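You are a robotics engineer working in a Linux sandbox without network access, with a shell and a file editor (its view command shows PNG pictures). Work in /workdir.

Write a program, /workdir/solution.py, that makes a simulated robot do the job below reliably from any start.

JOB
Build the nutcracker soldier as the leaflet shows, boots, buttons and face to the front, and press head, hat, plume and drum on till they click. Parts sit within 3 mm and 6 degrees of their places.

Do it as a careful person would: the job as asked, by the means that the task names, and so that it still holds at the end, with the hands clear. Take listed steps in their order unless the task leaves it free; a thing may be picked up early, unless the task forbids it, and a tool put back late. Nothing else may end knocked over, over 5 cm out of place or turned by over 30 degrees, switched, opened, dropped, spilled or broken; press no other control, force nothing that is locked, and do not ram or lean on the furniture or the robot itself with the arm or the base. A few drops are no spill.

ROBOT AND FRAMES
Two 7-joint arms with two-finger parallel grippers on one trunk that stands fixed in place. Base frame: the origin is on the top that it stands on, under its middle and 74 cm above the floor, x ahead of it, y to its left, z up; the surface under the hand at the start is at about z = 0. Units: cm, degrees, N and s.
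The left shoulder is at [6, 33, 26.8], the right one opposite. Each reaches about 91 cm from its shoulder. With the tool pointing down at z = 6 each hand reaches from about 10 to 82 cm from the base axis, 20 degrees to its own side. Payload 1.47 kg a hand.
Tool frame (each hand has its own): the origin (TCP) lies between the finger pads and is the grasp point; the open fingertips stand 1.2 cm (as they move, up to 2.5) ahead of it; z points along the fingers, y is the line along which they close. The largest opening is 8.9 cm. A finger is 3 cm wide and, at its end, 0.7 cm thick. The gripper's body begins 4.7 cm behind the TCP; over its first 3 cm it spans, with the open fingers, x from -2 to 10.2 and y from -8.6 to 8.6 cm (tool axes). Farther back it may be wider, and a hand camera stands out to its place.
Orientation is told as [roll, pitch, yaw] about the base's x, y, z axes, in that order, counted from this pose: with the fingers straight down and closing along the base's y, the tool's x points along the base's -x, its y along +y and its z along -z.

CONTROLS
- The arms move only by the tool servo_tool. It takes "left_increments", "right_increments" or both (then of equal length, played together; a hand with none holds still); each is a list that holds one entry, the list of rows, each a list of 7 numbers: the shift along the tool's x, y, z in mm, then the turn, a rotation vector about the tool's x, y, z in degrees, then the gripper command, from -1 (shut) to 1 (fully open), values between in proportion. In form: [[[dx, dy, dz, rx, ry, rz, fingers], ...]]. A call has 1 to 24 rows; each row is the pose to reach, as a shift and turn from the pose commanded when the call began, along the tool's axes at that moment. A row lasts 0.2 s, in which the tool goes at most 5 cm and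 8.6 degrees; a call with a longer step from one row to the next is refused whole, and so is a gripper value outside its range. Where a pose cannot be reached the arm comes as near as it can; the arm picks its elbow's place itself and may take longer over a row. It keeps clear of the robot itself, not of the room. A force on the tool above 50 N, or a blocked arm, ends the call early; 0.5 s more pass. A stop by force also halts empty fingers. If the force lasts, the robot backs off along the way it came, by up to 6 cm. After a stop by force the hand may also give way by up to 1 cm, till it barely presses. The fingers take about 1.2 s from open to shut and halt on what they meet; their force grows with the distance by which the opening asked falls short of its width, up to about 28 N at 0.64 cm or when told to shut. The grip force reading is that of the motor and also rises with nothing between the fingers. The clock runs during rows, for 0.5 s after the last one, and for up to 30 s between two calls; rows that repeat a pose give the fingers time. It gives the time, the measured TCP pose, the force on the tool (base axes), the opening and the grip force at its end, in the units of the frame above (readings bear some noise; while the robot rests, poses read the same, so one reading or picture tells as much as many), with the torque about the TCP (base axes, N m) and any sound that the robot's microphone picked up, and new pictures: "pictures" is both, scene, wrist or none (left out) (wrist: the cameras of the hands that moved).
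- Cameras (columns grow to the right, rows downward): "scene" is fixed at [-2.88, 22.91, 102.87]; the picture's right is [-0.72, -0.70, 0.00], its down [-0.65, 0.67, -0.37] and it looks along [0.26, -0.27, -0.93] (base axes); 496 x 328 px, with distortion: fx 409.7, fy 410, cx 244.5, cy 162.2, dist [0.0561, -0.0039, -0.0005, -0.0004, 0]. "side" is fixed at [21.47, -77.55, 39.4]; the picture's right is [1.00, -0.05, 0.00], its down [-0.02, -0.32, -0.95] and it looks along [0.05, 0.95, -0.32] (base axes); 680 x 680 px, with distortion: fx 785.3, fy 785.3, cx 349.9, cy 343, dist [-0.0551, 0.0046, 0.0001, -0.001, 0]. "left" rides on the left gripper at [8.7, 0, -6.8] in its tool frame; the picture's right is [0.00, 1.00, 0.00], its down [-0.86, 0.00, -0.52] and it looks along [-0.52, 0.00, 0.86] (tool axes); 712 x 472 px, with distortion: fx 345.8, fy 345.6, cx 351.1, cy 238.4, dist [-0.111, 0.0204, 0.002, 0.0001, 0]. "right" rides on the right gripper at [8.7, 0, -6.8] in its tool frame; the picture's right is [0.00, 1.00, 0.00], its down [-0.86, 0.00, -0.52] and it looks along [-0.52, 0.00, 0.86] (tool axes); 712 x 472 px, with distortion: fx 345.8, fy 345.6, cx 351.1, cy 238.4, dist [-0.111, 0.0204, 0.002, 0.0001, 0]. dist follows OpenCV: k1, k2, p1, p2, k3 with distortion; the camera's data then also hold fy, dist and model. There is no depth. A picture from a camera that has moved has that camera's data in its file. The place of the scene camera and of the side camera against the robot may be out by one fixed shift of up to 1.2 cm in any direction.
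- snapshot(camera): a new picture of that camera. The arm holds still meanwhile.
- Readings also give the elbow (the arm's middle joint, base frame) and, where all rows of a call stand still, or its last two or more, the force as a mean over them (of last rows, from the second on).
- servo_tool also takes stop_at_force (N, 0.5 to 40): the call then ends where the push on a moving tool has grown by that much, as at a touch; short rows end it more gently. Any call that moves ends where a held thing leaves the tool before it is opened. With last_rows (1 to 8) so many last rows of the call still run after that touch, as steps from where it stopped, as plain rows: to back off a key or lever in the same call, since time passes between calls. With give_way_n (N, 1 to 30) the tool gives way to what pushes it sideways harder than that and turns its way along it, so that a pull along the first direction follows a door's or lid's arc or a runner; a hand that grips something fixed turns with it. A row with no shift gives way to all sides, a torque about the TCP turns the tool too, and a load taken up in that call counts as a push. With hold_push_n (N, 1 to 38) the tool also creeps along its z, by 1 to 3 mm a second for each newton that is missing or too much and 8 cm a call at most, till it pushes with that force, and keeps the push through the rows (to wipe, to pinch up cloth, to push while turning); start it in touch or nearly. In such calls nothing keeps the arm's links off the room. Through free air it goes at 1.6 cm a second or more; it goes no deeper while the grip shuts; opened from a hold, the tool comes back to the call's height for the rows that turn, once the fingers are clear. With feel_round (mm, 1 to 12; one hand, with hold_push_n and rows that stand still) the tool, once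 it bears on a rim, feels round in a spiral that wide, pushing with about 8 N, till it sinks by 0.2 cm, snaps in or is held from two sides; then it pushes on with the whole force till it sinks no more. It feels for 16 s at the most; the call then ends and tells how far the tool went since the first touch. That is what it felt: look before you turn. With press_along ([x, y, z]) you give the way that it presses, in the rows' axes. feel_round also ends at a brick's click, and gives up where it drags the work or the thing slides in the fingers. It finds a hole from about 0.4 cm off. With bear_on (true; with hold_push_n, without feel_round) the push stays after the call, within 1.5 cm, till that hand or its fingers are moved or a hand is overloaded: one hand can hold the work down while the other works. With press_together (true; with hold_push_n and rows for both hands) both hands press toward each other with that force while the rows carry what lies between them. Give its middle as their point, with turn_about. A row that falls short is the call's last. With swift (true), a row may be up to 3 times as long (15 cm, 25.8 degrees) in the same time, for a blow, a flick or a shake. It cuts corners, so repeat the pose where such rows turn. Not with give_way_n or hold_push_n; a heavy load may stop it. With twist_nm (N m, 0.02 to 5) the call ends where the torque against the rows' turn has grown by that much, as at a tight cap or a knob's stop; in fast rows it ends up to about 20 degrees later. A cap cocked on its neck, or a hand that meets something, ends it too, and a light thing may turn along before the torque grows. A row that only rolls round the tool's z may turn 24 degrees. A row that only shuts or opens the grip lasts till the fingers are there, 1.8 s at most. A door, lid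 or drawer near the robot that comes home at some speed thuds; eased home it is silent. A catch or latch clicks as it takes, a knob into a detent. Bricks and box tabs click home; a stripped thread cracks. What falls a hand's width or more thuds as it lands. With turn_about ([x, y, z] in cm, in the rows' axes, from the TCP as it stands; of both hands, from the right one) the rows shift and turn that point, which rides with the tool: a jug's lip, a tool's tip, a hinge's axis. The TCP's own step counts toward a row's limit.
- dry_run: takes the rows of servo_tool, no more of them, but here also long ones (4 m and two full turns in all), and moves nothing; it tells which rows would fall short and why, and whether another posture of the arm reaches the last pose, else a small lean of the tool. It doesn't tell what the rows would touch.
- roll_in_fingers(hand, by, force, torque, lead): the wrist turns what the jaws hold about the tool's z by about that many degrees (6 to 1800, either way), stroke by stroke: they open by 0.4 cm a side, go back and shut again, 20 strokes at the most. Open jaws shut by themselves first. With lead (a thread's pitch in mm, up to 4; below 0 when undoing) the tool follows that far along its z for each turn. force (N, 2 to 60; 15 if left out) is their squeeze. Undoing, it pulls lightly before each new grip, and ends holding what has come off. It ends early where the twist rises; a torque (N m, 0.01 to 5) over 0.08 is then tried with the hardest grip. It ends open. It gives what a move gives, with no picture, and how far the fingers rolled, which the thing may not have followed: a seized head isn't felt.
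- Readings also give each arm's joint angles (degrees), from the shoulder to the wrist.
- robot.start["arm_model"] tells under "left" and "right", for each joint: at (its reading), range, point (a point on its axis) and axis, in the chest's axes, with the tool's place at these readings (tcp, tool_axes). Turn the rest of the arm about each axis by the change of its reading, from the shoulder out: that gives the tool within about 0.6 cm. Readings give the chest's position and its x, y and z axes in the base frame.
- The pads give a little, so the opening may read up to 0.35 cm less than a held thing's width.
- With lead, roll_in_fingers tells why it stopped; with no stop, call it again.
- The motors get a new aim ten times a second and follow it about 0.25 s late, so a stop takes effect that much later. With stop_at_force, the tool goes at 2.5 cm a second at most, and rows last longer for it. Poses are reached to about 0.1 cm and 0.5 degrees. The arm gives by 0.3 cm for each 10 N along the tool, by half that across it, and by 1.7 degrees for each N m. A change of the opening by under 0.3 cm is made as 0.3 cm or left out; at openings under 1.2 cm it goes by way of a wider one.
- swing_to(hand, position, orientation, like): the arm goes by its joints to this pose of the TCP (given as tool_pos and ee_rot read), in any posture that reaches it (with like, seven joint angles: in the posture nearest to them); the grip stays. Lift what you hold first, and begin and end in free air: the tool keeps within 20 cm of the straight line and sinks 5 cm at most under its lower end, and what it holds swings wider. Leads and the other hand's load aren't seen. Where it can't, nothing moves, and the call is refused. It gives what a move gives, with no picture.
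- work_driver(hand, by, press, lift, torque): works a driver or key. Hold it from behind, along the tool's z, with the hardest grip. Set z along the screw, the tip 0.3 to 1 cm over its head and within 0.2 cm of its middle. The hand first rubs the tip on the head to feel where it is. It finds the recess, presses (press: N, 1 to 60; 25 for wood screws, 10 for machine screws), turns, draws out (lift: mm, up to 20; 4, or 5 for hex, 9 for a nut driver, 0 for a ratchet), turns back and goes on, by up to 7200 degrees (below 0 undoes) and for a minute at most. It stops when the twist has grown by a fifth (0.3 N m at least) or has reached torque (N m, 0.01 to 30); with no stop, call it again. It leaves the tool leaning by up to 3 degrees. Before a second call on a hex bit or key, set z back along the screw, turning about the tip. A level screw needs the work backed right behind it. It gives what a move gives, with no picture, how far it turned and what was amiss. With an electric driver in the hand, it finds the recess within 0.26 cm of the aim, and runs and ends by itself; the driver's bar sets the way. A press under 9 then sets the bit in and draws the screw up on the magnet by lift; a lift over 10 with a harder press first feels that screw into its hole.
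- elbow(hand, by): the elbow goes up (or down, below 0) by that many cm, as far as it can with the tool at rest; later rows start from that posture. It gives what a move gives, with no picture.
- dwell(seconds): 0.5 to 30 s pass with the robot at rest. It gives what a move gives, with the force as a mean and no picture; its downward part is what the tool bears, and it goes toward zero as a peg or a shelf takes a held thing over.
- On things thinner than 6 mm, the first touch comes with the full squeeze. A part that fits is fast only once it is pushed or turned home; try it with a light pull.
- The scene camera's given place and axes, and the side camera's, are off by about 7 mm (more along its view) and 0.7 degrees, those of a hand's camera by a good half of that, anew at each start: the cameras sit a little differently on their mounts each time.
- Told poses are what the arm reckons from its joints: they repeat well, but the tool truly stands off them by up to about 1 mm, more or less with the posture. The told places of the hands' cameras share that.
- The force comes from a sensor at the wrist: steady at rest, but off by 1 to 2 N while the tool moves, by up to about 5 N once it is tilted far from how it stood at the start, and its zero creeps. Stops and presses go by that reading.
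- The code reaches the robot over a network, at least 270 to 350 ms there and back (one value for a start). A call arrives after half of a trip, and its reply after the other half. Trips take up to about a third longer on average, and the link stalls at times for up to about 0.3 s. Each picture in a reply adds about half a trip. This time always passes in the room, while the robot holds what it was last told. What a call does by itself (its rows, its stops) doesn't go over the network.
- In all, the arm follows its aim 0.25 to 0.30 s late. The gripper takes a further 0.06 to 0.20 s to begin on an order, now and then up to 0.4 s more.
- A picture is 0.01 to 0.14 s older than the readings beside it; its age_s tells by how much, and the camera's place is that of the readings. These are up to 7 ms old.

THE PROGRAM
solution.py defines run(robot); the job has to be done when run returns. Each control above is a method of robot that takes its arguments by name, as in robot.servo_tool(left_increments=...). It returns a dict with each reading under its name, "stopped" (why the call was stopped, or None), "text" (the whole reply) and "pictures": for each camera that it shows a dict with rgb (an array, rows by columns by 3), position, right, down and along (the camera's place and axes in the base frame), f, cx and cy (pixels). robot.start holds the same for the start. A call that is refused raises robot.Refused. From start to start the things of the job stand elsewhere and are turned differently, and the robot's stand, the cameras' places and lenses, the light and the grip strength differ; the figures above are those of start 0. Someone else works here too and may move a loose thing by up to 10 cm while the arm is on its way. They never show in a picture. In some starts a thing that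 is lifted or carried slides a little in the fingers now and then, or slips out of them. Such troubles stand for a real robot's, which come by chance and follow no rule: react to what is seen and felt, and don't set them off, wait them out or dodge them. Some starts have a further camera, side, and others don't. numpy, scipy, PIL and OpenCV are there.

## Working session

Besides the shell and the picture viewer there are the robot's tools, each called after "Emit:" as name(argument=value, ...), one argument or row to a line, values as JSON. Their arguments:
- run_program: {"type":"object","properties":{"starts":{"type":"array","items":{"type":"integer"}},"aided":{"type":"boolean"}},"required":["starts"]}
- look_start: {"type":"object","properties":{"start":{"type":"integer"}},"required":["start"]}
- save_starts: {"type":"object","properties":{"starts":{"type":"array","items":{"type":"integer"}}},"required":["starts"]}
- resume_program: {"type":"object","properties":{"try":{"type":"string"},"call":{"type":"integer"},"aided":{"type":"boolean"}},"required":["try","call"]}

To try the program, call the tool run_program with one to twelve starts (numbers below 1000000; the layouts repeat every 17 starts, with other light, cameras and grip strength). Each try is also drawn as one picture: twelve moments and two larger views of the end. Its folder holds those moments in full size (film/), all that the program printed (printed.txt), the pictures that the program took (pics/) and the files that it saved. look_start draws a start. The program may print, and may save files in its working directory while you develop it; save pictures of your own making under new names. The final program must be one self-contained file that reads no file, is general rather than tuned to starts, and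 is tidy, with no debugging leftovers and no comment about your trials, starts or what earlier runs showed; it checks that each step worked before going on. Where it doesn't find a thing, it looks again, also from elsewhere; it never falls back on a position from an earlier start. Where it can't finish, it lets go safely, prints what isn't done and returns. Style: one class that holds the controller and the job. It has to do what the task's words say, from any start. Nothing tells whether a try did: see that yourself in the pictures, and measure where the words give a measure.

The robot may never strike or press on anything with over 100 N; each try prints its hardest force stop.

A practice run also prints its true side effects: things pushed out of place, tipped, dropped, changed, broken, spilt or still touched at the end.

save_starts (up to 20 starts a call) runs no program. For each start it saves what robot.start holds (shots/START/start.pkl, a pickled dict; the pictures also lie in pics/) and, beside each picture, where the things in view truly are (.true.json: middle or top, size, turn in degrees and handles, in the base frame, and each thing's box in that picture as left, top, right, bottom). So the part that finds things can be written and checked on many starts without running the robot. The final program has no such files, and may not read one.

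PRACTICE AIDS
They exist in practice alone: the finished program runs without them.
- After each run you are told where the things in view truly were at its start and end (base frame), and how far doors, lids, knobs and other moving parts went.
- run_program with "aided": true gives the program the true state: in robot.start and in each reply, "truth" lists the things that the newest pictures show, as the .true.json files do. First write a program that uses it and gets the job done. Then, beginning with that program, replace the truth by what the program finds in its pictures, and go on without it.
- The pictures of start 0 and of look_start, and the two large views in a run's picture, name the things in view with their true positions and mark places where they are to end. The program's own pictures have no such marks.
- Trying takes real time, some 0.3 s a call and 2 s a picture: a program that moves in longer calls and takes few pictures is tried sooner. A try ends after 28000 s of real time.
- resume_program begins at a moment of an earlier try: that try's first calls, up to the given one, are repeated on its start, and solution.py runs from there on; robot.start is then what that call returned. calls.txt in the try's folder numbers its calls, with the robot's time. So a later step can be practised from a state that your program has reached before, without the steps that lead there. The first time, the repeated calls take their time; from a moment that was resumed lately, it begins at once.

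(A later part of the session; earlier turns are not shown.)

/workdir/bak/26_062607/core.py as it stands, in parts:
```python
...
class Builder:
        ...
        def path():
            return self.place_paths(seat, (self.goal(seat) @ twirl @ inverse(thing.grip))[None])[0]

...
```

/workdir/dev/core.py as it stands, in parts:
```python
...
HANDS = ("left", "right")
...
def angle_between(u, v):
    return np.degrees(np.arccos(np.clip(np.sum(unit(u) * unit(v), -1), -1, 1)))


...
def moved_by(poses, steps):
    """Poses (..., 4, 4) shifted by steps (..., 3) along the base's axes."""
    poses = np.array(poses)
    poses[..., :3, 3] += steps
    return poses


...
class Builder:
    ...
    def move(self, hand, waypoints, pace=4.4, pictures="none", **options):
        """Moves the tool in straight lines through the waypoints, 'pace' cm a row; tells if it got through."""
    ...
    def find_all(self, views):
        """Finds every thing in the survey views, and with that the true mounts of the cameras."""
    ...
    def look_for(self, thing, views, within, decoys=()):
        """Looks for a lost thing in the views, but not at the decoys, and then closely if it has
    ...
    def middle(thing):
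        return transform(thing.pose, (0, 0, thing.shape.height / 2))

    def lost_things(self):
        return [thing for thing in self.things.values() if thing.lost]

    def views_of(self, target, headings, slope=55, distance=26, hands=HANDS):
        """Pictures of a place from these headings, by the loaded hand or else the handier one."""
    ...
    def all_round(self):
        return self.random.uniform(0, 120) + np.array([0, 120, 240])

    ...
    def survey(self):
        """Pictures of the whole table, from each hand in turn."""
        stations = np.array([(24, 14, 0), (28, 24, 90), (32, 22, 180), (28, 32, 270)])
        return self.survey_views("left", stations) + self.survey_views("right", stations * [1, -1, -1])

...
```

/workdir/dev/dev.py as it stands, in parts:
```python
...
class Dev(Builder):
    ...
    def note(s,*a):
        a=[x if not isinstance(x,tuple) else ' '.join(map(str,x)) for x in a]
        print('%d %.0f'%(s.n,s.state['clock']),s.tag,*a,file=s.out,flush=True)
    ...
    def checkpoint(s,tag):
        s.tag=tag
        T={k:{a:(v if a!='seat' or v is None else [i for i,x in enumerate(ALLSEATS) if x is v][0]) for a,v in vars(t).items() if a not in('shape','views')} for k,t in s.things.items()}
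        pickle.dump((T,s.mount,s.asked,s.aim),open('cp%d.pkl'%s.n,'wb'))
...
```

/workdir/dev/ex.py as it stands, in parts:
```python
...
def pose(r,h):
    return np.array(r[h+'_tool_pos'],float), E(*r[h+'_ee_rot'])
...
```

View /workdir/runs/044_start159/film.png

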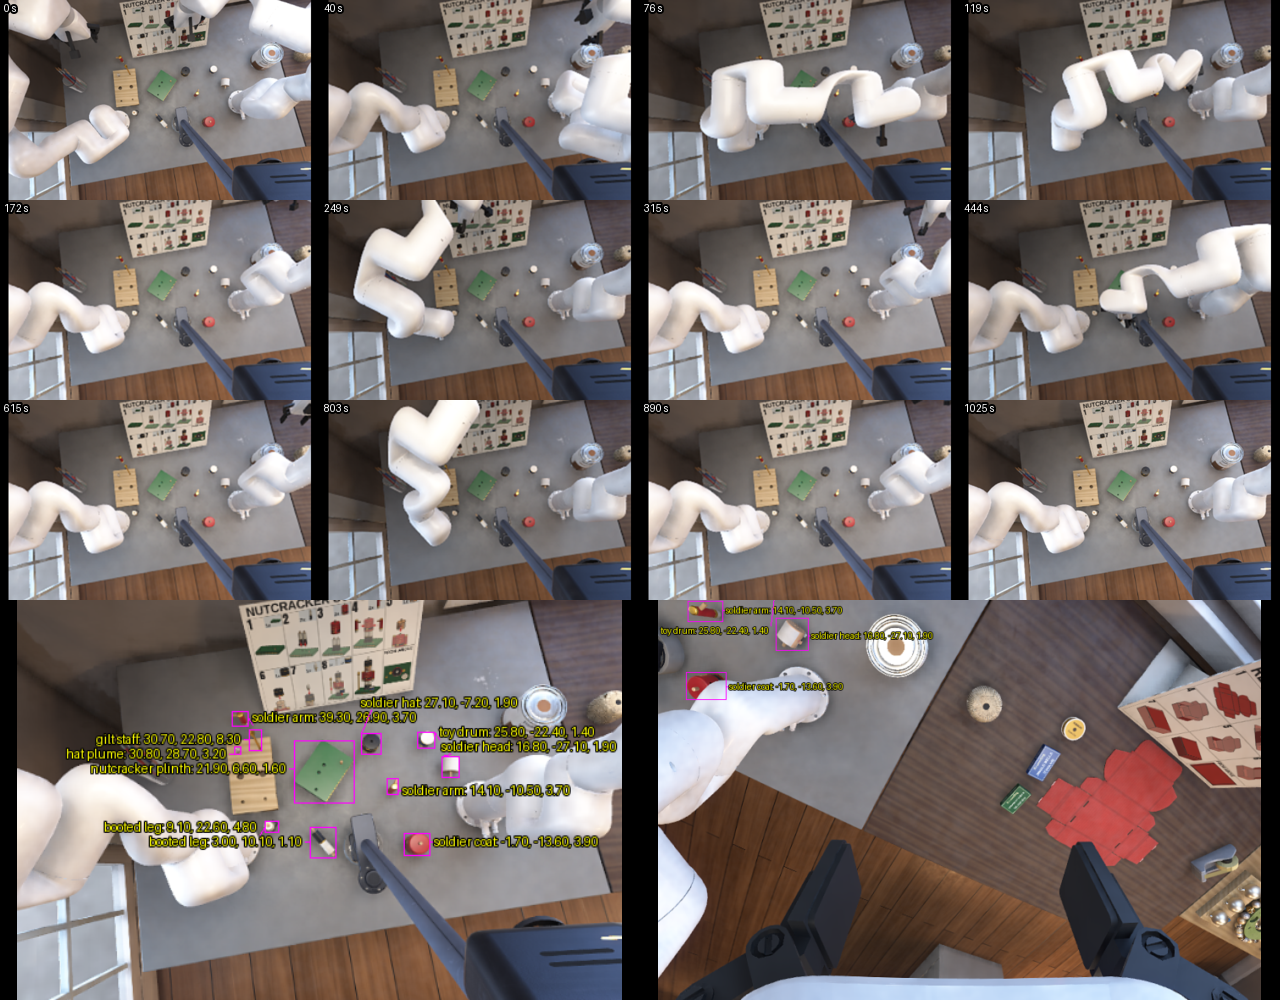

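```bash
cd /workdir/dev; cat p4_job.py
```

```text
    # ------------------------------------------------------------------- keeping track

    def picture(self, hand):
        if hand not in self.state.get("pictures", {}):
            self.state = {**self.state, "pictures": self.call("snapshot", camera=hand)["pictures"]}
        return self.view_from(hand, self.state["pictures"][hand])

    def observe(self, hand):
        """Takes in this hand's newest picture, and notes things that have left their places."""
        view = self.picture(hand)
        self.backdrop([view])
        gain = (view.costs[TABLE] - np.take_along_axis(view.costs, view.behind[None], 0)[0]).clip(-3, 3)
        shown = [(view.owner == number) & ~np.isin(view.behind, (WHITE, SKIN)) for number in range(len(THINGS))]
        for thing, cells in zip(self.things.values(), shown):
            if not (thing.hand or thing.seat or thing.name in REGIONS) and cells.sum() > 250:
                thing.lost |= gain[cells].mean(dtype=float) < -0.5 and self.has_moved(thing, view)
        return view

    def has_moved(self, thing, view):
        """Whether the view shows that a thing is gone from its place, or lies beside it."""
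        self.backdrop([view], skip=[thing.name])
        steps = 0.4 * np.array(list(product(range(-8, 9), range(-8, 9), [0])))
        merit, shown = self.likeness(thing.shape, moved_by([thing.pose] * len(steps), steps), [view], 3)
        near = np.abs(steps).max(1) < 0.5
        area = shown[near].mean()
        if area < 100 or merit[near].max() > max(-0.3 * area, merit.max() - 0.4 * area):
            return False
        return merit.max() > 0.3 * area or self.edges_shown(thing, view) < 0.4

    def edges_shown(self, thing, view):
        """The share of a thing's edges that the view shows where they are expected."""
        pose = thing.pose
        share = self.fit([Record(things=[thing], frame=pose, slack=(0.1, 0.1, 0.1, 1, 1, 3))], [view], (4, 2))[0]
        thing.pose = pose
        return share

    def refind(self, thing, views, within, decoys=()):
        """Gives a lost thing its likeliest pose round its place; tells whether that can be trusted."""
        middle = self.middle(thing)[:2].clip(*np.transpose(WHOLE_TABLE))
        region = [(max(low, at - within), min(high, at + within)) for (low, high), at in zip(WHOLE_TABLE, middle)]
        self.backdrop(views, skip=[other.name for other in self.stack(thing) + self.lost_things()])
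        for view, decoy in product(views, decoys):
            self.cover(view, Record(name=thing.name, shape=BLOT, pose=shift(*decoy)))
        poses = self.guesses(thing, views, region)
        if not thing.shape.tilts:
            poses = poses[:1] @ spins(Z, [0, 180])
            poses = poses[[np.argmin(gap(thing.pose, poses)[1])]]
        return self.choose(thing, poses, views)

    def look_for(self, thing, views, within, decoys=()):
        """Looks for a lost thing in the views, but not at the decoys, and then closely if it has
        fallen or is in doubt; gives the place where it seemed to be."""
        last, rack = thing.pose, self.things["rack"]
        self.backdrop(views)
        if not rack.lost:
            self.fit([self.at_rest(rack)], views, (6, 3))
        found, place = self.refind(thing, views, within, decoys), self.middle(thing)
        self.note('refind', thing.name, found, self.middle(thing), '%.0f' % angle_between(thing.pose[:3, 2], Z))
        if thing.kind in STEPS and not (found and thing.pose[2, 2] > 0.97 and gap(last, thing.pose)[0] < 3):
            close = self.views_of(place, self.all_round(), 50, 21)
            views = close + views[:8 * (len(close) < 3)]
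            found = self.refind(thing, views, 4.0)
            self.note('closely', thing.name, found, len(close), self.middle(thing), '%.0f' % angle_between(thing.pose[:3, 2], Z))
        thing.lost, thing.views, thing.studied = not found, list(views), False
        if thing.lost:
            self.shift_stack(thing, last)
        for seat in self.free_seats(thing) if found else []:
            if self.sits_in(thing, seat):
                thing.seat, thing.fault = seat, 1.0
        return place

    @staticmethod
    def middle(thing):
        return transform(thing.pose, (0, 0, thing.shape.height / 2))

    def lost_things(self):
        return [thing for thing in self.things.values() if thing.lost]

    def views_of(self, target, headings, slope=55, distance=26, hands=HANDS):
        """Pictures of a place from these headings, by the loaded hand or else the handier one."""
        views = []
        hands = [hand for hand in HANDS if self.load(hand)] or hands
        for heading in headings:
            plans = []
            for hand in hands:
                poses, grid = self.viewpoints(hand, target, heading + np.arange(-45, 46, 15),
                                              (slope, slope + 15), (distance, distance + 5, distance + 12))
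                balls = self.carried_balls(hand)
                costs = np.abs(grid - [heading, slope, distance]) @ [1 / 30, 1 / 15, 1 / 6] + self.parked(hand)
                costs[self.room(poses, balls, enough=2.0) < 1.5] = np.inf
                plans.append(self.cheapest(hand, poses[:, None], costs, balls, self.parked_balls(OTHER[hand])))
            plan = min(filter(None, plans), key=lambda each: each.cost, default=None)
            if plan and plan.cost < MARGINAL and self.park(OTHER[plan.hand]) and self.travel(plan.hand, plan, "wrist"):
                views.append(self.observe(plan.hand))
        return views

    def all_round(self):
        return self.random.uniform(0, 120) + np.array([0, 120, 240])

    def recover(self):
        """Finds lost things again, near their last places or anywhere on the table; tells if it did."""
        self.empty_hands()
        for places in (2, 3, 5):
            for thing in self.lost_things():
                views = self.views_of(thing.pose[:3, 3] * [1, 1, 0], self.all_round())
                if len(views) > 1:
                    self.look_for(thing, views, 13.0)
            views = self.survey() if self.lost_things() else []
            for thing in self.lost_things():
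                decoys = []
                while thing.lost and len(decoys) < places:
                    decoys.append(self.look_for(thing, views, np.inf, decoys))
        return not self.lost_things()

    def facing(self, thing):
        """The heading along which a camera looks at a thing's marks."""
        toward = thing.pose[:3, :3] @ (0.6 * Z - thing.shape.front[0])
        return np.degrees(np.arctan2(toward[1], toward[0]))

    def study(self, thing):
        """Measures closely which way a loose part is turned, from where its marks show."""
        close = []
        for _ in range(3 * bool(thing.shape.marks)):
            before = thing.pose
            views = self.views_of(transform(before, (0, 0, thing.shape.marks.points[:, 2].mean())),
                                  self.facing(thing) + np.array([-35, 35]), 40, 18)
            thing.lost |= any(self.has_moved(thing, view) for view in views)
            if thing.lost:
                return
            close += views
            thing.views = list(close) if len(close) > 1 else thing.views + views
            self.fit([self.at_rest(thing)], thing.views, (6, 3))
            self.find_spin(thing, thing.views, self.at_rest)
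            if gap(before, thing.pose)[1] < 30:
                break
        thing.studied = True

    def inspect(self, thing, view):
        """Corrects a part's pose with a close view, or notes that it is not there."""
        thing.lost |= not thing.seat and self.has_moved(thing, view)
        if not thing.lost:
            thing.views = thing.views[-7:] + [view]
            self.fit([self.at_rest(thing)], thing.views, (4, 2))

    def held(self, thing, slack=TAKEN):
        """A held part, with its slack across the pads, along the closing line and along its axis."""
        tool, axis = self.tool(thing.hand), thing.pose[:3, 2]
        pads = transform(tool, (0, 0, fingertip(thing.shape.width) - 1.2))
        middle = thing.pose[:3, 3] + axis * (axis @ (pads - thing.pose[:3, 3]))
        across = unit(np.cross(tool[:3, 1], axis))
        return Record(things=[thing], frame=frame(across, np.cross(axis, across), axis, middle), slack=slack)

    def measure_grip(self, thing):
        """Measures how a part that was just taken sits in the fingers, which may have rolled it."""
        view = self.picture(thing.hand)
        self.backdrop([view])
        self.fit([self.held(thing, TAKEN * [1, 1, 1, 1, 1, 0.01])], [view], (6, 3))
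        if self.find_spin(thing, [view], self.held) > 0.6:
            thing.taken = inverse(self.tool(thing.hand)) @ thing.pose
        self.note('grip', untwist(inverse(thing.grip) @ thing.taken))
        self.check_grip(thing, view)

    def check_grip(self, thing, view):
        """Measures whether a part has slid in the fingers, unless other things hide much of it."""
        tool, shown = self.tool(thing.hand), []
        for skip in (THINGS, [thing.name]):
            self.backdrop([view], skip)
            shown.append(self.likeness(thing.shape, thing.pose[None], [view])[1][0])
        if shown[1] < 0.7 * shown[0]:
            self.note('hidden', '%.2f' % (shown[1] / shown[0]))
            return
        before = thing.pose = tool @ thing.taken
        firm, pivot = self.held(thing, FIRM), self.held(thing).frame
        share = self.fit([firm], [view], (4, 3, 2))[0]
        thing.grip = inverse(tool) @ thing.pose
        self.note('firm', '%.2f %.0f' % (share, firm.score), untwist(inverse(thing.taken) @ thing.grip))
        for pose in self.slipped_poses(thing, before, pivot, view, shown[1]) if share < 0.85 else ():
            thing.pose = pose
            loose = self.held(thing, SLIPPED)
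            found = self.fit([loose], [view], (6, 3, 2))[0]
            if found > max(share + 0.12, 0.6) and loose.score > firm.score + 10:
                self.note('SLID', '%.2f %.0f' % (found, loose.score), untwist(inverse(before) @ thing.pose))
                thing.grip = thing.taken = inverse(tool) @ thing.pose
                share, firm = found, loose
            if share > 0.65:
                break
        thing.pose = tool @ thing.grip
        if not np.allclose(tool @ thing.taken, before):
            print(f"The {thing.kind} slid in the fingers.")

    def slipped_poses(self, thing, before, pivot, view, shown):
        """Where a held part may have slid: to where its colours show, or just along its axis."""
        for scales in ((1.0, 0.4, 0.15), (3.0, 1.5, 0.6, 0.2)):
            steps = np.zeros(6)
            for scale in scales:
                steps = steps + np.insert(self.random.normal(size=(200, 6)), 0, 0, axis=0) * SLIPPED * scale
                poses = np.array([pivot @ twist(step) @ inverse(pivot) @ before for step in steps])
                merit, area = self.likeness(thing.shape, poses, [view], 2)
                doubt = 0.02 * np.sum((steps / SLIPPED / scales[0]) ** 2, 1)
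                best = np.argmax(merit / (area + 0.3 * shown + 1) - doubt)
                steps = steps[best]
            yield poses[best]
        for along in (-0.3, 0.3, -0.6, 0.6, -0.9, 0.9, -1.2, -1.5, -1.8):
            yield before @ shift(z=along)

    def check_base(self, seat, view):
        """Measures where the base of a seat stands; tells whether it was seen.

        From above the figure hides its plinth, so there it is only shifted, not turned.
        """
        base = self.things[seat.base]
        if not base.seat:
            return self.fit([self.at_rest(base)], [view], (8, 4, 2))[0] > 0.35
        shares = []
        for thing, give, reaches in ((self.things["plinth"], 0.2, (8, 4)), (base, 0.05, (4, 2))):
            group = Record(things=self.stack(thing), frame=base.pose, slack=(give, give, 0.004, 0.02, 0.02, 0.02))
            shares += self.fit([group], [view], reaches)
        self.note('base', np.array(shares))
        return max(shares) > 0.3

    def survey_views(self, hand, stations):
        views = []
        self.park(OTHER[hand])
        for x, y, heading in stations:
            pose = shift(x, y, 36) @ turn(Z, heading) @ TOOL_DOWN
            plan = self.cheapest(hand, pose[None, None], np.zeros(1), self.carried_balls(hand),
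                                 self.robot_balls(OTHER[hand]))
            if plan and self.travel(hand, plan, "wrist"):
                views.append(self.picture(hand))
        return views

    def survey(self):
        """Pictures of the whole table, from each hand in turn."""
        stations = np.array([(24, 14, 0), (28, 24, 90), (32, 22, 180), (28, 32, 270)])
        return self.survey_views("left", stations) + self.survey_views("right", stations * [1, -1, -1])

    # --------------------------------------------------------------- planning a transfer

    def goal(self, seat):
        return self.things[seat.base].pose @ seat.offset if seat.base else seat.offset

    def way_out(self, seat):
        return self.goal(seat)[:3, :3] @ seat.way if seat.base else Z

    def tightness(self, tools, thing, wider, least):
        """A cost for each tool pose (..., 4, 4) by the room round a hand that opens at a part."""
        width = thing.shape.width
        closed = hand_balls(width)
        balls = np.vstack([hand_balls(width + wider), closed[closed[:, 3] == PAD_BALL]])
        room = self.room(tools, balls, skip=[thing.name])
        return np.where(room > least, np.maximum(0.9 - room, 0) + 5 * np.maximum(0.25 - room, 0), np.inf)

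    def pick_paths(self, thing, tools):
        """For grasps (n, 4, 4): look from above, come in along the fingers, grip and lift."""
        balls = hand_balls(thing.shape.width + thing.gape)
        back = tools @ shift(z=-7.0)
        lowest = (transform(back, balls[:, :3])[..., 2] - balls[:, 3]).min(-1)
        look = moved_by(back, np.outer(np.maximum(11 - lowest, 0.5), Z))
        return np.stack([look, back, tools @ shift(z=-3.0), tools, moved_by(tools, 4 * Z)], 1)

    def place_paths(self, seat, tools):
        """For the tool's poses (n, 4, 4) at a seat: look, hover, push home and draw back."""
        goal = self.goal(seat)
        way = self.way_out(seat)
        outward = unit((goal[:3, 3] - transform(self.things["plinth"].pose, (0, 0.8, 0))) * [1, 1, 0])
        aside = 1.2 * outward * (seat.base == "plinth" and abs(seat.offset[0, 3]) > 1)
        hover = moved_by(tools, (seat.depth + 0.4) * way)
        look = moved_by(hover, 2.4 * Z + aside + 4.0 * way * [1, 1, 0])
        return np.stack([look, hover, tools, tools @ shift(z=-6.0)], 1)

    def path_costs(self, hand, thing, paths, wider):
        """What it costs this arm to follow paths (n, k, 4, 4) while the other one is parked."""
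        balls = hand_balls(thing.shape.width + wider)
        cost = np.full(len(paths), np.inf)
        clear = self.room(densify(paths, 3.5, 15.0), balls, skip=[thing.name]).min(1) > 0.05
        if clear.any():
            cost[clear] = self.assess(hand, paths[clear], balls, self.parked_balls(OTHER[hand]))[0]
        for failed_hand, tool in self.failures:
            distance, angle = gap(tool, paths[:, -2])
            cost += 4.0 * (failed_hand == hand) * (distance < 2) * (angle < 20)
        return np.where(cost < MARGINAL + 7, cost, np.inf)

    def plan_transfer(self, thing, seats):
        """The best hand, grasp and seat for a part, or None if no single grasp will do."""
        if not seats:
            return None
        grasps, own = grasp_choices(thing.shape, thing.pose)
        poses = [thing.pose] + [self.goal(seat) for seat in seats]
        costs, usable = np.full((len(poses),) + own.shape, np.inf), np.isfinite(own)
        costs[0][usable] = own[usable] + self.tightness(poses[0] @ grasps[usable], thing, thing.gape, 0.12)
        usable = np.isfinite(costs[0])
        index, pairs, twirls = np.arange(costs.size).reshape(costs.shape), [], []
        for stage, seat in enumerate(seats, 1):
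            free = seat.any_spin or (thing.shape.turns_freely and seat.base)
            wanted = np.broadcast_to(usable.any(1, keepdims=True), own.shape) if free else usable
            costs[stage][wanted] = self.tightness(poses[stage] @ grasps[wanted], thing, RELEASE, 0.12)
            twirls += [(stage, twirl) for twirl in range(len(AZIMUTHS) if free else 1)]
        for stage, twirl in twirls:
            both = np.stack([index[0], np.roll(index[stage], twirl, axis=1)], -1)
            best = costs.ravel()[both].sum(-1).argmin(-1)
            pairs.append(np.take_along_axis(both, best[..., None, None], 2).reshape(-1, 2))
        pairs = np.vstack(pairs)
        pairs = pairs[np.isfinite(costs.ravel()[pairs].sum(1))]
        strain = np.full((2, costs.size), np.nan)
        resting_hand = np.array([[0.4 * self.parked(hand)] for hand in HANDS])
        while len(pairs):
            total = (costs.ravel() + np.nan_to_num(strain, nan=0.5, posinf=np.inf))[:, pairs].sum(2) + resting_hand
            side, best = np.unravel_index(total.argmin(), total.shape)
            if np.isinf(total[side, best]):
                break
            if not np.isnan(strain[side, pairs[best]]).any():
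                return Record(hand=HANDS[side], cost=total[side, best], seat=seats[pairs[best, 1] // own.size - 1],
                              grasp=grasps.reshape(-1, 4, 4)[pairs[best, 0]], gape=thing.gape)
            queue = pairs[np.argsort(total[side])[:np.isfinite(total[side]).sum()]].ravel()
            queue = np.array(list(dict.fromkeys(queue[np.isnan(strain[side, queue])]))[:48])
            for stage in np.unique(queue // own.size):
                some = queue[queue // own.size == stage]
                tools = poses[stage] @ grasps.reshape(-1, 4, 4)[some % own.size]
                paths = self.place_paths(seats[stage - 1], tools) if stage else self.pick_paths(thing, tools)
                strain[side, some] = self.path_costs(HANDS[side], thing, paths, RELEASE if stage else thing.gape)
        return None

    def open_spots(self, thing):
        """The freest place of the table on either side of the robot."""
        places = np.stack(np.meshgrid(np.arange(16, 46, 2), np.arange(-24, 37, 2), [2.0]), -1).reshape(-1, 3)
        room = distance_to(self.obstacles([thing.name]) + STAND, places, 15.0) - 0.05 * np.abs(places[:, 0] - 28)
        best = [np.argmax(room - 100 * (side * places[:, 1] < 0)) for side in (1, -1)]
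        return [shift(*places[k, :2]) for k in best if room[k] > thing.shape.height / 2 + 2]

    def stands(self, thing):
        """Seats in which a part can stand upright to be gripped anew: the rack, or the table."""
        if thing.kind not in RACK_HOLES:
            return [seat_on(None, spot, 0.3, any_spin=True) for spot in self.open_spots(thing)]
        y, z = RACK_HOLES[thing.kind]
        seats = [seat_on("rack", shift(x, y, z), RACK_TOP - z, any_spin=True) for x in (-3, 3)]
        mouths = np.array([transform(self.goal(seat), (0, 0, seat.depth + 1)) for seat in seats])
        return [seat for seat, room in zip(seats, distance_to(self.obstacles(["rack"]), mouths)) if room > 2.5]

    def beds(self, thing):
        """Seats in which a part that has fallen is laid down again in the open, at any heading."""
        spin = np.degrees(np.arctan2(thing.pose[2, 0], thing.pose[2, 1] + 0.02))
        poses = resting(thing.shape, np.array([(0, 0, 0, tilt, spin) for tilt in range(75, 106)], float))
        lying = poses[transform(poses, (0, 0, thing.shape.height / 2))[:, 2].argmin()]
        return [seat_on(None, spot @ heading @ lying, 0.3, any_spin=thing.kind not in RACK_HOLES)
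                for spot in self.open_spots(thing) for heading in spins(Z, np.arange(0, 360, 45))]

    def plan_from(self, thing, pose, seats):
        """What it would cost to take a part from this pose to one of the seats."""
        actual, thing.pose = thing.pose, pose
        plan = self.plan_transfer(thing, seats)
        thing.pose = actual
        return plan.cost if plan else np.inf

    def plan_step(self, thing, seats):
        """The next transfer of a part: to one of its seats, or to where it can be gripped anew."""
        plans = [self.plan_transfer(thing, seats)]
        if plans[0] and plans[0].cost < 5.5:
            return plans[0]
        stands = self.stands(thing)
        plans.append(self.plan_transfer(thing, stands))
        if plans[1]:
            plans[1].cost += 3.5
        if thing.pose[2, 2] < 0.97 and all(not plan or plan.cost > MARGINAL for plan in plans):
            for bed in self.beds(thing):
                plans.append(self.plan_transfer(thing, [bed]))
                if plans[-1]:
                    plans[-1].cost += min(self.plan_from(thing, bed.offset, seats),
                                          self.plan_from(thing, bed.offset, stands) + 3.5)
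        return min((plan for plan in plans if plan and np.isfinite(plan.cost)),
                   key=lambda plan: plan.cost, default=None)

    def first_of(self, parts, seats):
        """Which of two like parts goes first, and into which seat, so that both go most easily."""
        if len(parts) == 1:
            return parts[0], seats
        options = []
        for (first, second), (mine, other) in product((parts, parts[::-1]), (seats, seats[::-1])):
            actual, cost = first.pose, min(self.plan_from(first, first.pose, [mine]), 9)
            if cost == 9 and not self.plan_transfer(first, self.stands(first)):
                cost = 20
            first.pose = self.goal(mine)
            options.append((cost + min(self.plan_from(second, second.pose, [other]), 9), first, [mine]))
            first.pose = actual
        return min(options, key=lambda option: option[0])[1:]
```

```bash
cd /workdir/dev; cat p3_vision.py; cat rp.py; cat stub.py; cat dev.py | head -120
```

```text
    # -------------------------------------------------------------------------- seeing

    def view_from(self, hand, picture):
        """A picture of this hand's camera, with what of the robot is in its way."""
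        robot = STAND + [one for each in HANDS for one in placed(hand_solids(self.opening(each)), self.tool(each))]
        for each in HANDS:
            for centre in self.arm_balls(each, self.joints(each)[None])[0]:
                robot += placed([LINK], shift(*centre))
        return Record(hand=hand, tool=self.tool(hand), rgb=picture["rgb"], robot=robot, off=np.eye(4),
                      focal=np.array([picture["f"], picture.get("fy", picture["f"])]),
                      middle=np.array([picture["cx"], picture["cy"]]),
                      distortion=picture.get("dist", [0.0] * 5), costs=None)

    def camera(self, view):
        return view.tool @ self.mount[view.hand] @ view.off

    def opaque(self, skip=()):
        return [thing for thing in self.things.values()
                if thing.pose is not None and thing.name not in skip and thing.name != "glass"]

    def backdrop(self, views, skip=()):
        """Works out what each view would show without the skipped things."""
        for view in views:
            if view.costs is None:
                depth, paint, _ = cast(view.robot, self.camera(view), GRID.reshape(-1, 2))
                view.bare = (np.float32(depth.reshape(GRID.shape[:2]) * in_picture(view, GRID, 1)),
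                             np.uint8(paint.reshape(GRID.shape[:2])))
            view.depth, view.behind = view.bare[0].copy(), view.bare[1].copy()
            view.depth[0, 0], view.owner = 0, np.full(GRID.shape[:2], -1, np.int8)
            for thing in self.opaque(skip):
                self.cover(view, thing)
            if view.costs is None:
                rate_colours(view)

    def cover(self, view, thing, solids=None):
        """Adds a thing, or some of its solids, to what the view is known to show."""
        corners = transform(inverse(self.camera(view)) @ thing.pose, thing.shape.corners)
        cells = (corners[:, :2] / np.maximum(corners[:, 2:], 0.1) - GRID[0, 0]) / GRID_STEP
        (left, top), (right, bottom) = np.maximum([cells.min(0), cells.max(0) + 2], 0).astype(int)
        box = np.s_[top:bottom, left:right]
        if GRID[box].size:
            solids = placed(solids or thing.shape.solids, thing.pose)
            depth, paint, _ = cast(solids, self.camera(view), GRID[box].reshape(-1, 2))
            nearer = (depth < view.depth[box].ravel() - 0.01).reshape(view.depth[box].shape)
            view.depth[box][nearer], view.owner[box][nearer] = depth[nearer.ravel()], THINGS.index(thing.name)
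            view.behind[box][nearer] = np.minimum(paint, ANY)[nearer.ravel()]

    def likeness(self, shape_, poses, views, thinning=1):
        """For each pose, how well the shape explains the views, and how much of it they show."""
        points = transform(poses, shape_.points[::thinning]).astype(np.float32)
        total, shown = np.zeros((2, len(poses)))
        for view in views:
            camera = self.camera(view)
            cells, depth = grid_cells(camera, points)
            gain, free = gain_at(view, shape_.paints[::thinning], cells, depth)
            eyes = transform(inverse(poses), camera[:3, 3])
            facing = np.sum(shape_.normals[::thinning] * (eyes[:, None] - shape_.points[::thinning]), -1)
            facing *= shape_.exposed[((eyes - shape_.points.mean(0)) @ DIRECTIONS.T).argmax(1), ::thinning]
            area = np.maximum(facing, 0) / depth ** 3 * (thinning * (shape_.grain / GRID_STEP) ** 2)
            total += (gain * area).sum(1)
            shown += (free * area).sum(1)
        return total, shown

    def key_spots(self, paints, height, views, region, slabs, size=0.0):
        """The places of a region ((x0, x1), (y0, y1)) where paints stand out most at this height.

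        The table ends not far behind the leaflet.
        """
        places = np.stack(np.meshgrid(*(np.arange(*span, 0.5) for span in region), [height]), -1)[:, :, 0]
        places[..., 2] += floor_under(places, slabs)
        total = np.zeros(places.shape[:2])
        for view in views:
            cells = grid_cells(self.camera(view), places)
            total += np.max([gain_at(view, paint, *cells)[0] for paint in paints], axis=0).clip(-0.7)
        if self.things["leaflet"].pose is not None:
            total[places[..., 0] > self.things["leaflet"].pose[0, 3] + 8] = total.min()
        total = ndimage.gaussian_filter(total, max(1.5, 0.4 * size))
        peaks = (total == ndimage.maximum_filter(total, 5)) & (total >= min(0.2 * total.max(), total.max()))
        return places[peaks][np.argsort(-total[peaks])[:8], :2]

    def refine_rests(self, shape_, rests, spread, views, slabs=(), tilts=(0, 180)):
        """Improves rests by random search; gives the poses of the best few that differ."""
        def merit_of(some, thinning):
            return in_chunks(lambda part: self.likeness(shape_, resting(shape_, part, slabs), views, thinning)[0],
                             some.reshape(-1, 5), 600).reshape(some.shape[:-1])

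        rests = np.tile(rests, (1 + 600 // len(rests), 1)).astype(float)
        rests[:, :2] += spread[:2] * self.random.normal(size=(len(rests), 2))
        merit = merit_of(rests, 6)
        for keep, scale, thinning in ((14, 1, 6), (10, 0.7, 4), (6, 0.4, 2), (6, 0.3, 2), (4, 0.12, 1)):
            rests = rests[distinct(shape_, resting(shape_, rests, slabs), merit, keep)]
            noise = np.insert(self.random.normal(size=(len(rests), 24, 5)), 0, 0, axis=1)
            rests = rests[:, None] + scale * noise * spread
            rests[..., 3] = rests[..., 3].clip(*tilts)
            merit = merit_of(rests, thinning)
            rests, merit = rests[np.arange(len(rests)), merit.argmax(1)], merit.max(1)
            if scale == 0.4 and shape_.tilts:
                best, leans = rests[np.argsort(-merit)[:2]], (0,)
                if spread[3]:
                    best, leans = np.vstack([best, end_for_end(shape_, best)]), (0, -10, 10)
                rests = np.array([(*rest[:3], np.clip(rest[3] + lean, *tilts), spin) for rest in best
                                  for lean in leans for spin in range(0, 1 if shape_.turns_freely else 360, 10)])
                merit = merit_of(rests, thinning)
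        return list(resting(shape_, rests, slabs))

    def guesses(self, thing, views, region):
        """Likely poses of a thing in a region, standing, lying or in the rack, the best first.

        A part that was lost may have fallen: onto the rack or the plinth, or to any tilt.
        """
        shape_, poses, fallen = thing.shape, [], thing.lost and thing.kind in STEPS
        slabs = [self.things["rack"], self.things["plinth"]] if fallen else []
        paints, height = shape_.key
        turns, swivel = ([0], 0) if shape_.turns_freely else (np.arange(0, 360, 20), 15)
        stands = [pose for stand in self.rack_stands(thing) for pose in stand @ spins(Z, turns)]
        if stands and thing.name in ("staff", "plume") and not fallen:
            merit, shown = self.likeness(shape_, np.array(stands), views)
            if (merit + 0.6 * shown).max() > 50:
                return stands[(merit + 0.6 * shown).argmax()][None]
        if thing.name == "leaflet":
            rests = product(*(np.arange(*span, 1.5) for span in region), range(-105, -70, 6), [0], [0])
            poses += self.refine_rests(shape_, np.array(list(rests)), (0.7, 0.7, 3, 0, 0), views)
        elif thing.name not in ("staff", "plume"):
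            size = np.ptp(shape_.corners[:, 0])
            spots, wide = self.key_spots(paints, height, views, region, slabs, size), max(0.5, size / 7)
            for tilt in (0, 180) if fallen else (0,):
                rests = np.array([(*spot, heading, tilt, 0) for spot in spots for heading in turns])
                poses += self.refine_rests(shape_, rests, (wide, wide, swivel, 0, 0), views, slabs)
        if shape_.tilts:
            spots = self.key_spots(paints, max(shape_.width / 2, 1.0), views, region, slabs)
            lying = ((65, 90, 110) if np.ptp(shape_.tilts) > 50 else (90,), shape_.tilts)
            for tilts, limits in [lying] + [((35, 70, 110, 145), (15, 165))] * fallen:
                rests = np.array([(*spot, heading, tilt, spin) for spot in spots for heading in range(0, 360, 20)
                                  for tilt in tilts for spin in (0, 90, 180, 270)[:len(turns)]])
                poses += self.refine_rests(shape_, rests, (0.6, 0.6, 10, 6, 2 * swivel), views, slabs, limits)
        seated = [*spins(Z, turns), *ASKEW.get(thing.kind, [])]
        poses = np.array(poses + stands + [self.goal(seat) @ off for seat in self.free_seats(thing) for off in seated])
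        merit = self.likeness(shape_, poses, views)[0]
        best = distinct(shape_, poses, merit, 6 if fallen else 4)
        return poses[best[merit[best] >= min(0.6 * merit.max(), merit.max())]]

    def choose(self, thing, poses, views):
        """Gives the thing that pose which, once fitted, agrees best in colours and edges.

        Tells whether enough of it is seen, and agrees well enough, to trust that. In the rack's
        holes, sharp edges make up for weak colours.
        """
        results = []
        for pose in poses:
            self.shift_stack(thing, pose)
            share = self.fit([self.at_rest(thing)], views, (4, 2))[0]
            merit, shown = self.likeness(thing.shape, thing.pose[None], views)
            racked = any(np.abs(stand - thing.pose)[:3, 2:].max() < 0.5 for stand in self.rack_stands(thing))
            least = 30 + (-0.5 if racked and share > 0.65 else 0.3) * shown[0]
            seen = shown[0] > 12 * thing.shape.width * thing.shape.height
            results.append((merit[0] * share, thing.pose, seen and share > 0.5 and merit[0] > least))
        _, pose, trusted = max(results, key=lambda result: result[0])
        self.shift_stack(thing, pose)
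        if thing.kind == "drum":
            self.find_hole(thing, views)
        return trusted

    def find_hole(self, drum, views):
        """Tells the drum's two ends apart by the hole in its underside."""
        poses = np.array([drum.pose, drum.pose @ shift(z=drum.shape.height) @ turn(X, 180)])
        self.backdrop(views)
        (hole, area), (skin, skin_area) = (self.likeness(disc, poses, views) for disc in DRUM_DISCS)
        self.note('hole', hole / (area + 1), area, skin / (skin_area + 1))
        drum.pose = poses[np.argmax(hole - area * (skin / (skin_area + 1) + 1.5))]

    def find_spin(self, thing, views, grouping):
        """Fits a part as it is, and turned about its axis to where the colours of its marks show.

        Shadows on the table can look like marks, so there the edges have the say. A held part
        seldom rolls, so that needs strong signs. Gives the share of the edges that is found.
        """
        poses = [thing.pose]
        if thing.shape.marks:
            self.backdrop(views, skip=[thing.name])
            for view in views:
                self.cover(view, thing, thing.shape.body)
            turned = thing.pose @ spins(Z, np.arange(0, 360, 3))
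            merit = ndimage.gaussian_filter1d(self.likeness(thing.shape.marks, turned, views)[0], 0.7, mode="wrap")
            least = 0.35 * merit.max() + 0.65 * min(np.median(merit), 0)
            while len(poses) < 13 and merit.max() > least:
                poses.append(turned[merit.argmax()])
                merit[(merit.argmax() + np.arange(-4, 5)) % len(merit)] = -np.inf
        results = []
        for pose in poses:
            self.shift_stack(thing, pose)
            group = grouping(thing)
            share = self.fit([group], views, (5, 3, 2))[0]
            colours = self.likeness(thing.shape.marks, thing.pose[None], views)[0][0] if thing.shape.marks else 0
            trust, doubt = 0.07 if thing.seat or thing.hand else 0.02, 25 if thing.hand else 3
            results.append((group.score + trust * colours - doubt * bool(results), share, thing.pose))
        _, share, pose = max(results, key=lambda result: result[0])
        self.shift_stack(thing, pose)
        return share

    def rack_stands(self, thing):
        """The poses in which the rack's holes hold this thing."""
        rack = self.things["rack"].pose
        if rack is None or thing.kind not in RACK_HOLES:
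            return []
        return [rack @ shift(x, *RACK_HOLES[thing.kind]) for x in (-3, 3)]

    def free_seats(self, thing):
        """The seats for this kind of part that are empty and whose base is in place."""
        return [seat for seat in STEPS.get(thing.kind, [])
                if (seat.base == "plinth" or self.things[seat.base].seat)
                and all(other.seat is not seat for other in self.things.values())]

    def stack(self, thing):
        """A thing and all that is seated on it, each base before what it bears."""
        return [thing] + [rider for other in self.things.values() if other.seat and other.seat.base == thing.name
                          for rider in self.stack(other)]

    def shift_stack(self, thing, pose):
        step = pose @ inverse(thing.pose)
        for rider in self.stack(thing):
            rider.pose = step @ rider.pose

    def at_rest(self, thing):
        """A thing that rests, and how far it may be off: seated, standing, set in a hole or lying."""
        middle, axis = self.middle(thing), thing.pose[:3, 2]
        lowest = transform(thing.pose, thing.shape.corners)[:, 2].min()
        if thing.seat:
            pivot, slack = thing.pose @ shift(z=thing.shape.joint), thing.shape.play
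        elif abs(axis[2]) > 0.999 and (not thing.shape.tilts or lowest < 0.1):
            pivot, slack = shift(*middle), (1, 1, 0.004, 0.03, 0.03, 15)
        elif abs(axis[2]) > 0.97:
            pivot, slack = thing.pose @ shift(z=1.2), (0.2, 0.2, 0.06, 1.5, 1.5, 15)
        else:
            level = unit(np.cross(Z, axis))
            pivot, slack = frame(level, np.cross(axis, level), axis, middle), (0.5, 0.12, 0.5, 2.5, 5, 15)
        return Record(things=self.stack(thing), frame=pivot,
                      slack=np.array(slack) * [1, 1, 1, 1, 1, 0.001 if thing.shape.turns_freely else 1])

    def fit(self, groups, views, reaches, calibrate=False):
        """Fits groups of things to the edges in the views; gives each one's share of edges found.

        The things of a group move as one, with a slack along and about the axes of its frame,
        and the group is given a score, which counts the edges found against those missed.
        With calibrate, each picture and each camera's mount may be slightly off as well.
        """
        count = len(groups)
        frames = ([group.frame for group in groups] + [view.off for view in views]
                  + [self.mount[hand] for hand in HANDS])
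        priors = frames[:count] + [np.eye(4) if calibrate else view.off for view in views] + frames[-2:]
        members = [(g, thing, inverse(group.frame) @ thing.pose)
                   for g, group in enumerate(groups) for thing in group.things]
        for reach in reaches:
            give = 1.0 if calibrate else 1e-3
            stiffness = np.concatenate([*(group.slack for group in groups),
                                        *[give * ARM_SLACK * (0.4 if reach > 4 else 1)] * len(views),
                                        *[give * MOUNT_SLACK] * 2]) ** -2.0
            scene = [one for thing in self.opaque() for one in placed(thing.shape.solids, thing.pose)]
            matches = []
            for (v, view), (g, thing, _) in product(enumerate(views), members):
                edges = model_edges(placed(thing.shape.solids, thing.pose), scene + view.robot, view, self.camera(view))
                if len(edges.spots) >= 8:
                    match_edges(view, edges, reach)
                    edges.points = transform(inverse(frames[g]), edges.points)
                    matches.append((view, edges, (g, count + v, count + len(views) + HANDS.index(view.hand))))
            for width in np.maximum(reach / np.array([2.5, 4.0, 6.0]), 0.6):
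                normal = np.diag(stiffness)
                pull = -stiffness * np.concatenate([untwist(inverse(a) @ b) for a, b in zip(priors, frames)])
                for view, edges, (g, v, m) in matches:
                    rates = edge_rates(view, edges, inverse(view.tool @ frames[m] @ frames[v]) @ frames[g])
                    slots = np.add.outer(6 * np.array([g, v, m]), np.arange(6)).ravel()
                    weight = EDGE_WEIGHT * edges.weight / (1 + (edges.miss / width) ** 2) ** 1.5
                    normal[np.ix_(slots, slots)] += rates.T @ (weight[:, None] * rates)
                    pull[slots] += rates.T @ (weight * edges.miss)
                steps = np.linalg.solve(normal, pull).reshape(-1, 6)
                frames = [pose @ twist(step) for pose, step in zip(frames, steps)]
            for g, thing, offset in members:
                thing.pose = frames[g] @ offset
            if calibrate:
                self.mount.update(zip(HANDS, frames[-2:]))
                for view, pose in zip(views, frames[count:]):
                    view.off = pose
        shares = []
        for g, group in enumerate(groups):
            miss, weight = np.hstack([np.zeros((2, 0))] + [[edges.miss, edges.weight]
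                                                           for _, edges, slots in matches if slots[0] == g])
            group.score = 1.5 * np.sum(weight * np.exp(-(miss / 1.5) ** 2) - 0.35)
            shares.append(np.mean((np.abs(miss) < 1.2) & (weight > 0.2)) if len(miss) > 12 else 0.0)
        return shares

    def find_all(self, views):
        """Finds every thing in the survey views, and with that the true mounts of the cameras."""
        self.backdrop(views)
        for thing in self.things.values():
            poses = self.guesses(thing, views, REGIONS.get(thing.name, PARTS_REGION))
            thing.pose, thing.views = poses[0], list(views)
            if thing.name == "leaflet":
                slabs = [self.things["rack"], self.things["plinth"]]
                self.fit([self.at_rest(slab) for slab in slabs], views, (10, 7, 5, 3), calibrate=True)
                self.fit([self.at_rest(thing)], views, (8, 5, 3))
                self.backdrop(views, skip=("rack", "plinth"))
                for slab in slabs:
                    self.face_right_way(slab, views)
                self.backdrop(views)
            elif thing.name != "glass":
                thing.lost = bool(thing.shape.tilts) and not self.choose(thing, poses, views)
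                for view in views:
                    self.cover(view, thing)
        for thing in self.things.values():
            if thing.kind in STEPS:
                self.find_spin(thing, views, self.at_rest)
        self.calibrate(views, (3, 2))

    def calibrate(self, views, reaches):
        """Fits the mounts of the cameras together with the places of the things."""
        known = [thing for thing in self.things.values() if thing.name not in REGIONS and not thing.lost]
        self.fit([self.at_rest(thing) for thing in known], views, reaches, calibrate=True)

    def face_right_way(self, thing, views):
        """Tells a slab from the same turned by half a turn, by its holes and what stands in them."""
        poses = thing.pose @ spins(Z, [0, 180])
        if thing.name == "rack":
            merit = [self.likeness(SHAPES["staff"], pose @ [shift(x, 7, 0.5) for x in (-3, 3)], views)[0].max()
                     for pose in poses]
        else:
            merit = self.likeness(thing.shape.marks, poses, views)[0]
        thing.pose = poses[np.argmax(merit)]

"""replay helpers: builder with beliefs as logged after call n"""
from dev import *
from tv import compare,overlay,scene,kind_of,centre,OFF
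from mont import mont,loadp
def at(run,n,L=None):
    L=L or loadp(run); b=Builder(Record(start=pickle.load(open(f'/workdir/runs/{run}/start.pkl','rb'))))
    r=[r for t,r in L[1:] if r['n']==n][0]; last=[r for t,r in L[1:] if r['n']<=n and 'left_tool_pos' in r][-1]
    b.state={**last,'pictures':r.get('pictures',{})}; b.mount=dict(r['mount'])
    cps=sorted(int(f.split('cp')[-1][:-4]) for f in glob.glob(f'/workdir/runs/{run}/cp*.pkl')); cp=[c for c in cps if c<n]
    if cp:
        for k,t in pickle.load(open(f'/workdir/runs/{run}/cp{cp[-1]}.pkl','rb'))[0].items():
            if t['seat'] is not None: b.things[k].seat=ALLSEATS[t['seat']]
    for k,(p,h) in r['belief'].items():
        t=b.things[k]; t.pose=p; t.hand=h
        if h: t.grip=inverse(b.tool(h))@p
    V=[b.view_from(h,p) for h,p in b.state['pictures'].items()]
    return b,(V[0] if V else None),r
def crop(b,v,im,point,half=70,scale=3):
    s=transform(inverse(b.camera(v)),point); c=to_pixels(v,s[:2]/s[2]); M=np.array([[scale,0,scale*(half-c[0])],[0,scale,scale*(half-c[1])]])
    return cv2.warpAffine(im,M,(2*half*scale,)*2,flags=cv2.INTER_CUBIC),M
def shot(b,v,point,names=None,half=70,scale=3,gamma=.7):
    im,M=crop(b,v,(255*(v.rgb/255)**gamma).astype('u1'),point,half,scale); sc=scene(b)+v.robot
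    for t in b.things.values():
        if t.pose is None or names is not None and t.name not in names: continue
        e=model_edges(placed(t.shape.solids,t.pose),sc,v,b.camera(v))
        for p in to_pixels(v,e.spots)@M[:,:2].T+M[:,2]: cv2.circle(im,(int(p[0]*16),int(p[1]*16)),16,(0,255,255),-1,cv2.LINE_AA,4)
    return im
if __name__=='__main__':
    run,name=sys.argv[1],sys.argv[2].replace('_',' '); L=loadp(run); ims=[]; lab=[]
    half=int(os.environ.get('H',75))
    for n in sys.argv[3:]:
        b,v,r=at(run,int(n),L); t=b.things[name]; c=transform(t.pose,(0,0,float(os.environ.get('Z',t.shape.height/2))))
        ims.append(shot(b,v,c,None if not os.environ.get('RAW') else [],half,max(1,round(230/half)))); q=compare(t,r['truth']) if 'truth' in r else None
        lab.append(n+(' d%s y%.0f t%.0f'%(np.round(q[0],2),q[1],q[2]) if q else ''))
    mont(ims,min(4,len(ims)),labels=lab)
import sys
sys.path.insert(0,'/workdir/dev')
from dev import run
from core import *
import pickle,time,sys,os,glob,traceback,warnings; warnings.simplefilter('ignore')
np.set_printoptions(precision=2,suppress=True,linewidth=220)
ALLSEATS=[s for v in STEPS.values() for s in v]
class Dev(Builder):
    def __init__(s,robot):
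        super().__init__(robot); s.log=open('log.pkl','wb'); s.first=robot.start; pickle.dump(('start',{k:v for k,v in robot.start.items() if k!='pictures'}),s.log); s.tag='survey'; s.n=0; s.out=open('notes.txt','w'); s.t0=time.time()
    def note(s,*a):
        a=[x if not isinstance(x,tuple) else ' '.join(map(str,x)) for x in a]
        print('%d %.0f'%(s.n,s.state['clock']),s.tag,*a,file=s.out,flush=True)
    def call(s,control,**a):
        s.n+=1
        try: r=super().call(control,**a)
        except s.robot.Refused as e: s.note('REFUSED',control,e,{k:np.round(v,1) for k,v in a.items() if k in('position','orientation','like')}); raise
        pickle.dump((s.tag,dict(r,n=s.n,args=(control,a),belief={k:(t.pose,t.hand) for k,t in s.things.items()},mount=dict(s.mount))),s.log); s.log.flush()
        if r.get('stopped'): s.note('STOP',r['stopped'][:70] if 'as was asked' not in r['stopped'] else 'touch')
        if r.get('heard'): s.note('HEARD',r['heard'])
        return r
    def recover(s):
        s.empty_hands()
        if s.lost_things():
            s.note('recover',[t.name for t in s.lost_things()]); super().recover(); s.note('still lost',[t.name for t in s.lost_things()])
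        return not s.lost_things()
    def checkpoint(s,tag):
        s.tag=tag
        T={k:{a:(v if a!='seat' or v is None else [i for i,x in enumerate(ALLSEATS) if x is v][0]) for a,v in vars(t).items() if a not in('shape','views')} for k,t in s.things.items()}
        pickle.dump((T,s.mount,s.asked,s.aim),open('cp%d.pkl'%s.n,'wb'))
    def restore(s,folder,n):
        T,s.mount,s.asked,s.aim=pickle.load(open(f'{folder}/cp{n}.pkl','rb')); s.n=n
        for k,t in T.items():
            vars(s.things[k]).update(t,studied=False)
            if t['seat'] is not None: s.things[k].seat=ALLSEATS[t['seat']]
def run(robot,Dev=Dev):
    resumed=robot.start['clock']>0
    if resumed:
        folder,n=open('/workdir/dev/resume.txt').read().split(); folder='/workdir/runs/'+folder; now=robot.start
        b=Dev(Record(start=pickle.load(open(folder+'/start.pkl','rb')))); b.robot=robot; b.state=now; b.restore(folder,int(n)); pickle.dump(b.first,open('start.pkl','wb'))
    else: b=Dev(robot); pickle.dump(robot.start,open('start.pkl','wb'))
    try:
        if not resumed: b.look_round()
        b.build(); b.finish()
    except Exception: print(traceback.format_exc()[-900:])
    finally:
        import resource; print('real %.0f cpu %.0f mem %.0f'%(time.time()-b.t0,time.process_time(),resource.getrusage(0).ru_maxrss/1e3))
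```

```bash
cd /workdir/dev; cat > ../solution.py <<'EOF'
import sys
sys.path.insert(0,'/workdir/dev')
import dev
from dev import *
class D(Dev):
    def look_round(s):
        for hand in HANDS:
            s.move(hand, [moved_by(s.aim[hand], max(37 - s.aim[hand][2, 3], 0.1) * Z)])
        views = s.survey()
        s.find_all(views)
        for t in s.things.values(): s.note(t.name,t.lost,s.middle(t),'%.0f'%angle_between(t.pose[:3,2],Z))
        s.checkpoint('found')
        for thing in s.lost_things():
            views = s.views_of(thing.pose[:3, 3] * [1, 1, 0], s.all_round())
            s.note('views',len(views))
            if len(views) > 1:
                s.look_for(thing, views, 13.0)
    def build(s): pass
    def finish(s): pass
def run(robot): dev.run(robot,D)
EOF
ls ../runs/044_start159/pics | sed -n 30,290p | grep png | tr '\n' ' '
```

```text
031_left.png 036_left.png 038_left.png 044_left.png 049_left.png 050_left.png 055_left.png 056_left.png 057_left.png 059_left.png 060_left.png 065_right.png 066_right.png 067_right.png 069_right.png 070_right.png 076_right.png 080_right.png 081_right.png 082_right.png 085_right.png 092_left.png 096_left.png 097_left.png 101_left.png 105_left.png 106_left.png 107_left.png 108_left.png 112_right.png 113_right.png 114_right.png 115_right.png 117_right.png 118_right.png 119_right.png 123_right.png 128_right.png 131_right.png 136_right.png 137_right.png 138_right.png 144_left.png 145_left.png 146_left.png 147_left.png 151_right.png 152_right.png 153_right.png 154_right.png 155_right.png 160_right.png 162_right.png 163_right.png 166_right.png 167_right.png 171_right.png 172_right.png 173_right.png 176_right.png 178_right.png 179_right.png 180_right.png 187_left.png 190_left.png 194_left.png 197_left.png 200_left.png 201_left.png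 202_left.png 203_left.png 207_right.png 208_right.png 209_right.png 210_right.png 211_right.png 212_right.png 213_right.png 214_right.png 216_right.png 220_left.png 221_left.png 224_left.png 226_left.png 230_left.png 234_left.png 240_left.png 246_left.png 247_left.png 248_left.png 249_left.png 250_left.png 254_right.png 255_right.png 256_right.png 257_right.png 258_right.png 259_right.png 260_right.png 261_right.png 265_right.png 266_right.png 267_right.png 271_left.png 272_left.png 277_left.png 278_left.png 282_left.png 285_left.png 286_left.png 296_left.png 297_left.png 298_left.png 299_left.png 302_right.png 303_right.png 304_right.png 305_right.png 306_right.png 311_right.png 315_right.png 319_right.png 320_right.png 326_right.png 333_left.png 334_left.png 337_left.png 341_left.png 345_right.png 346_right.png 347_right.png 
```

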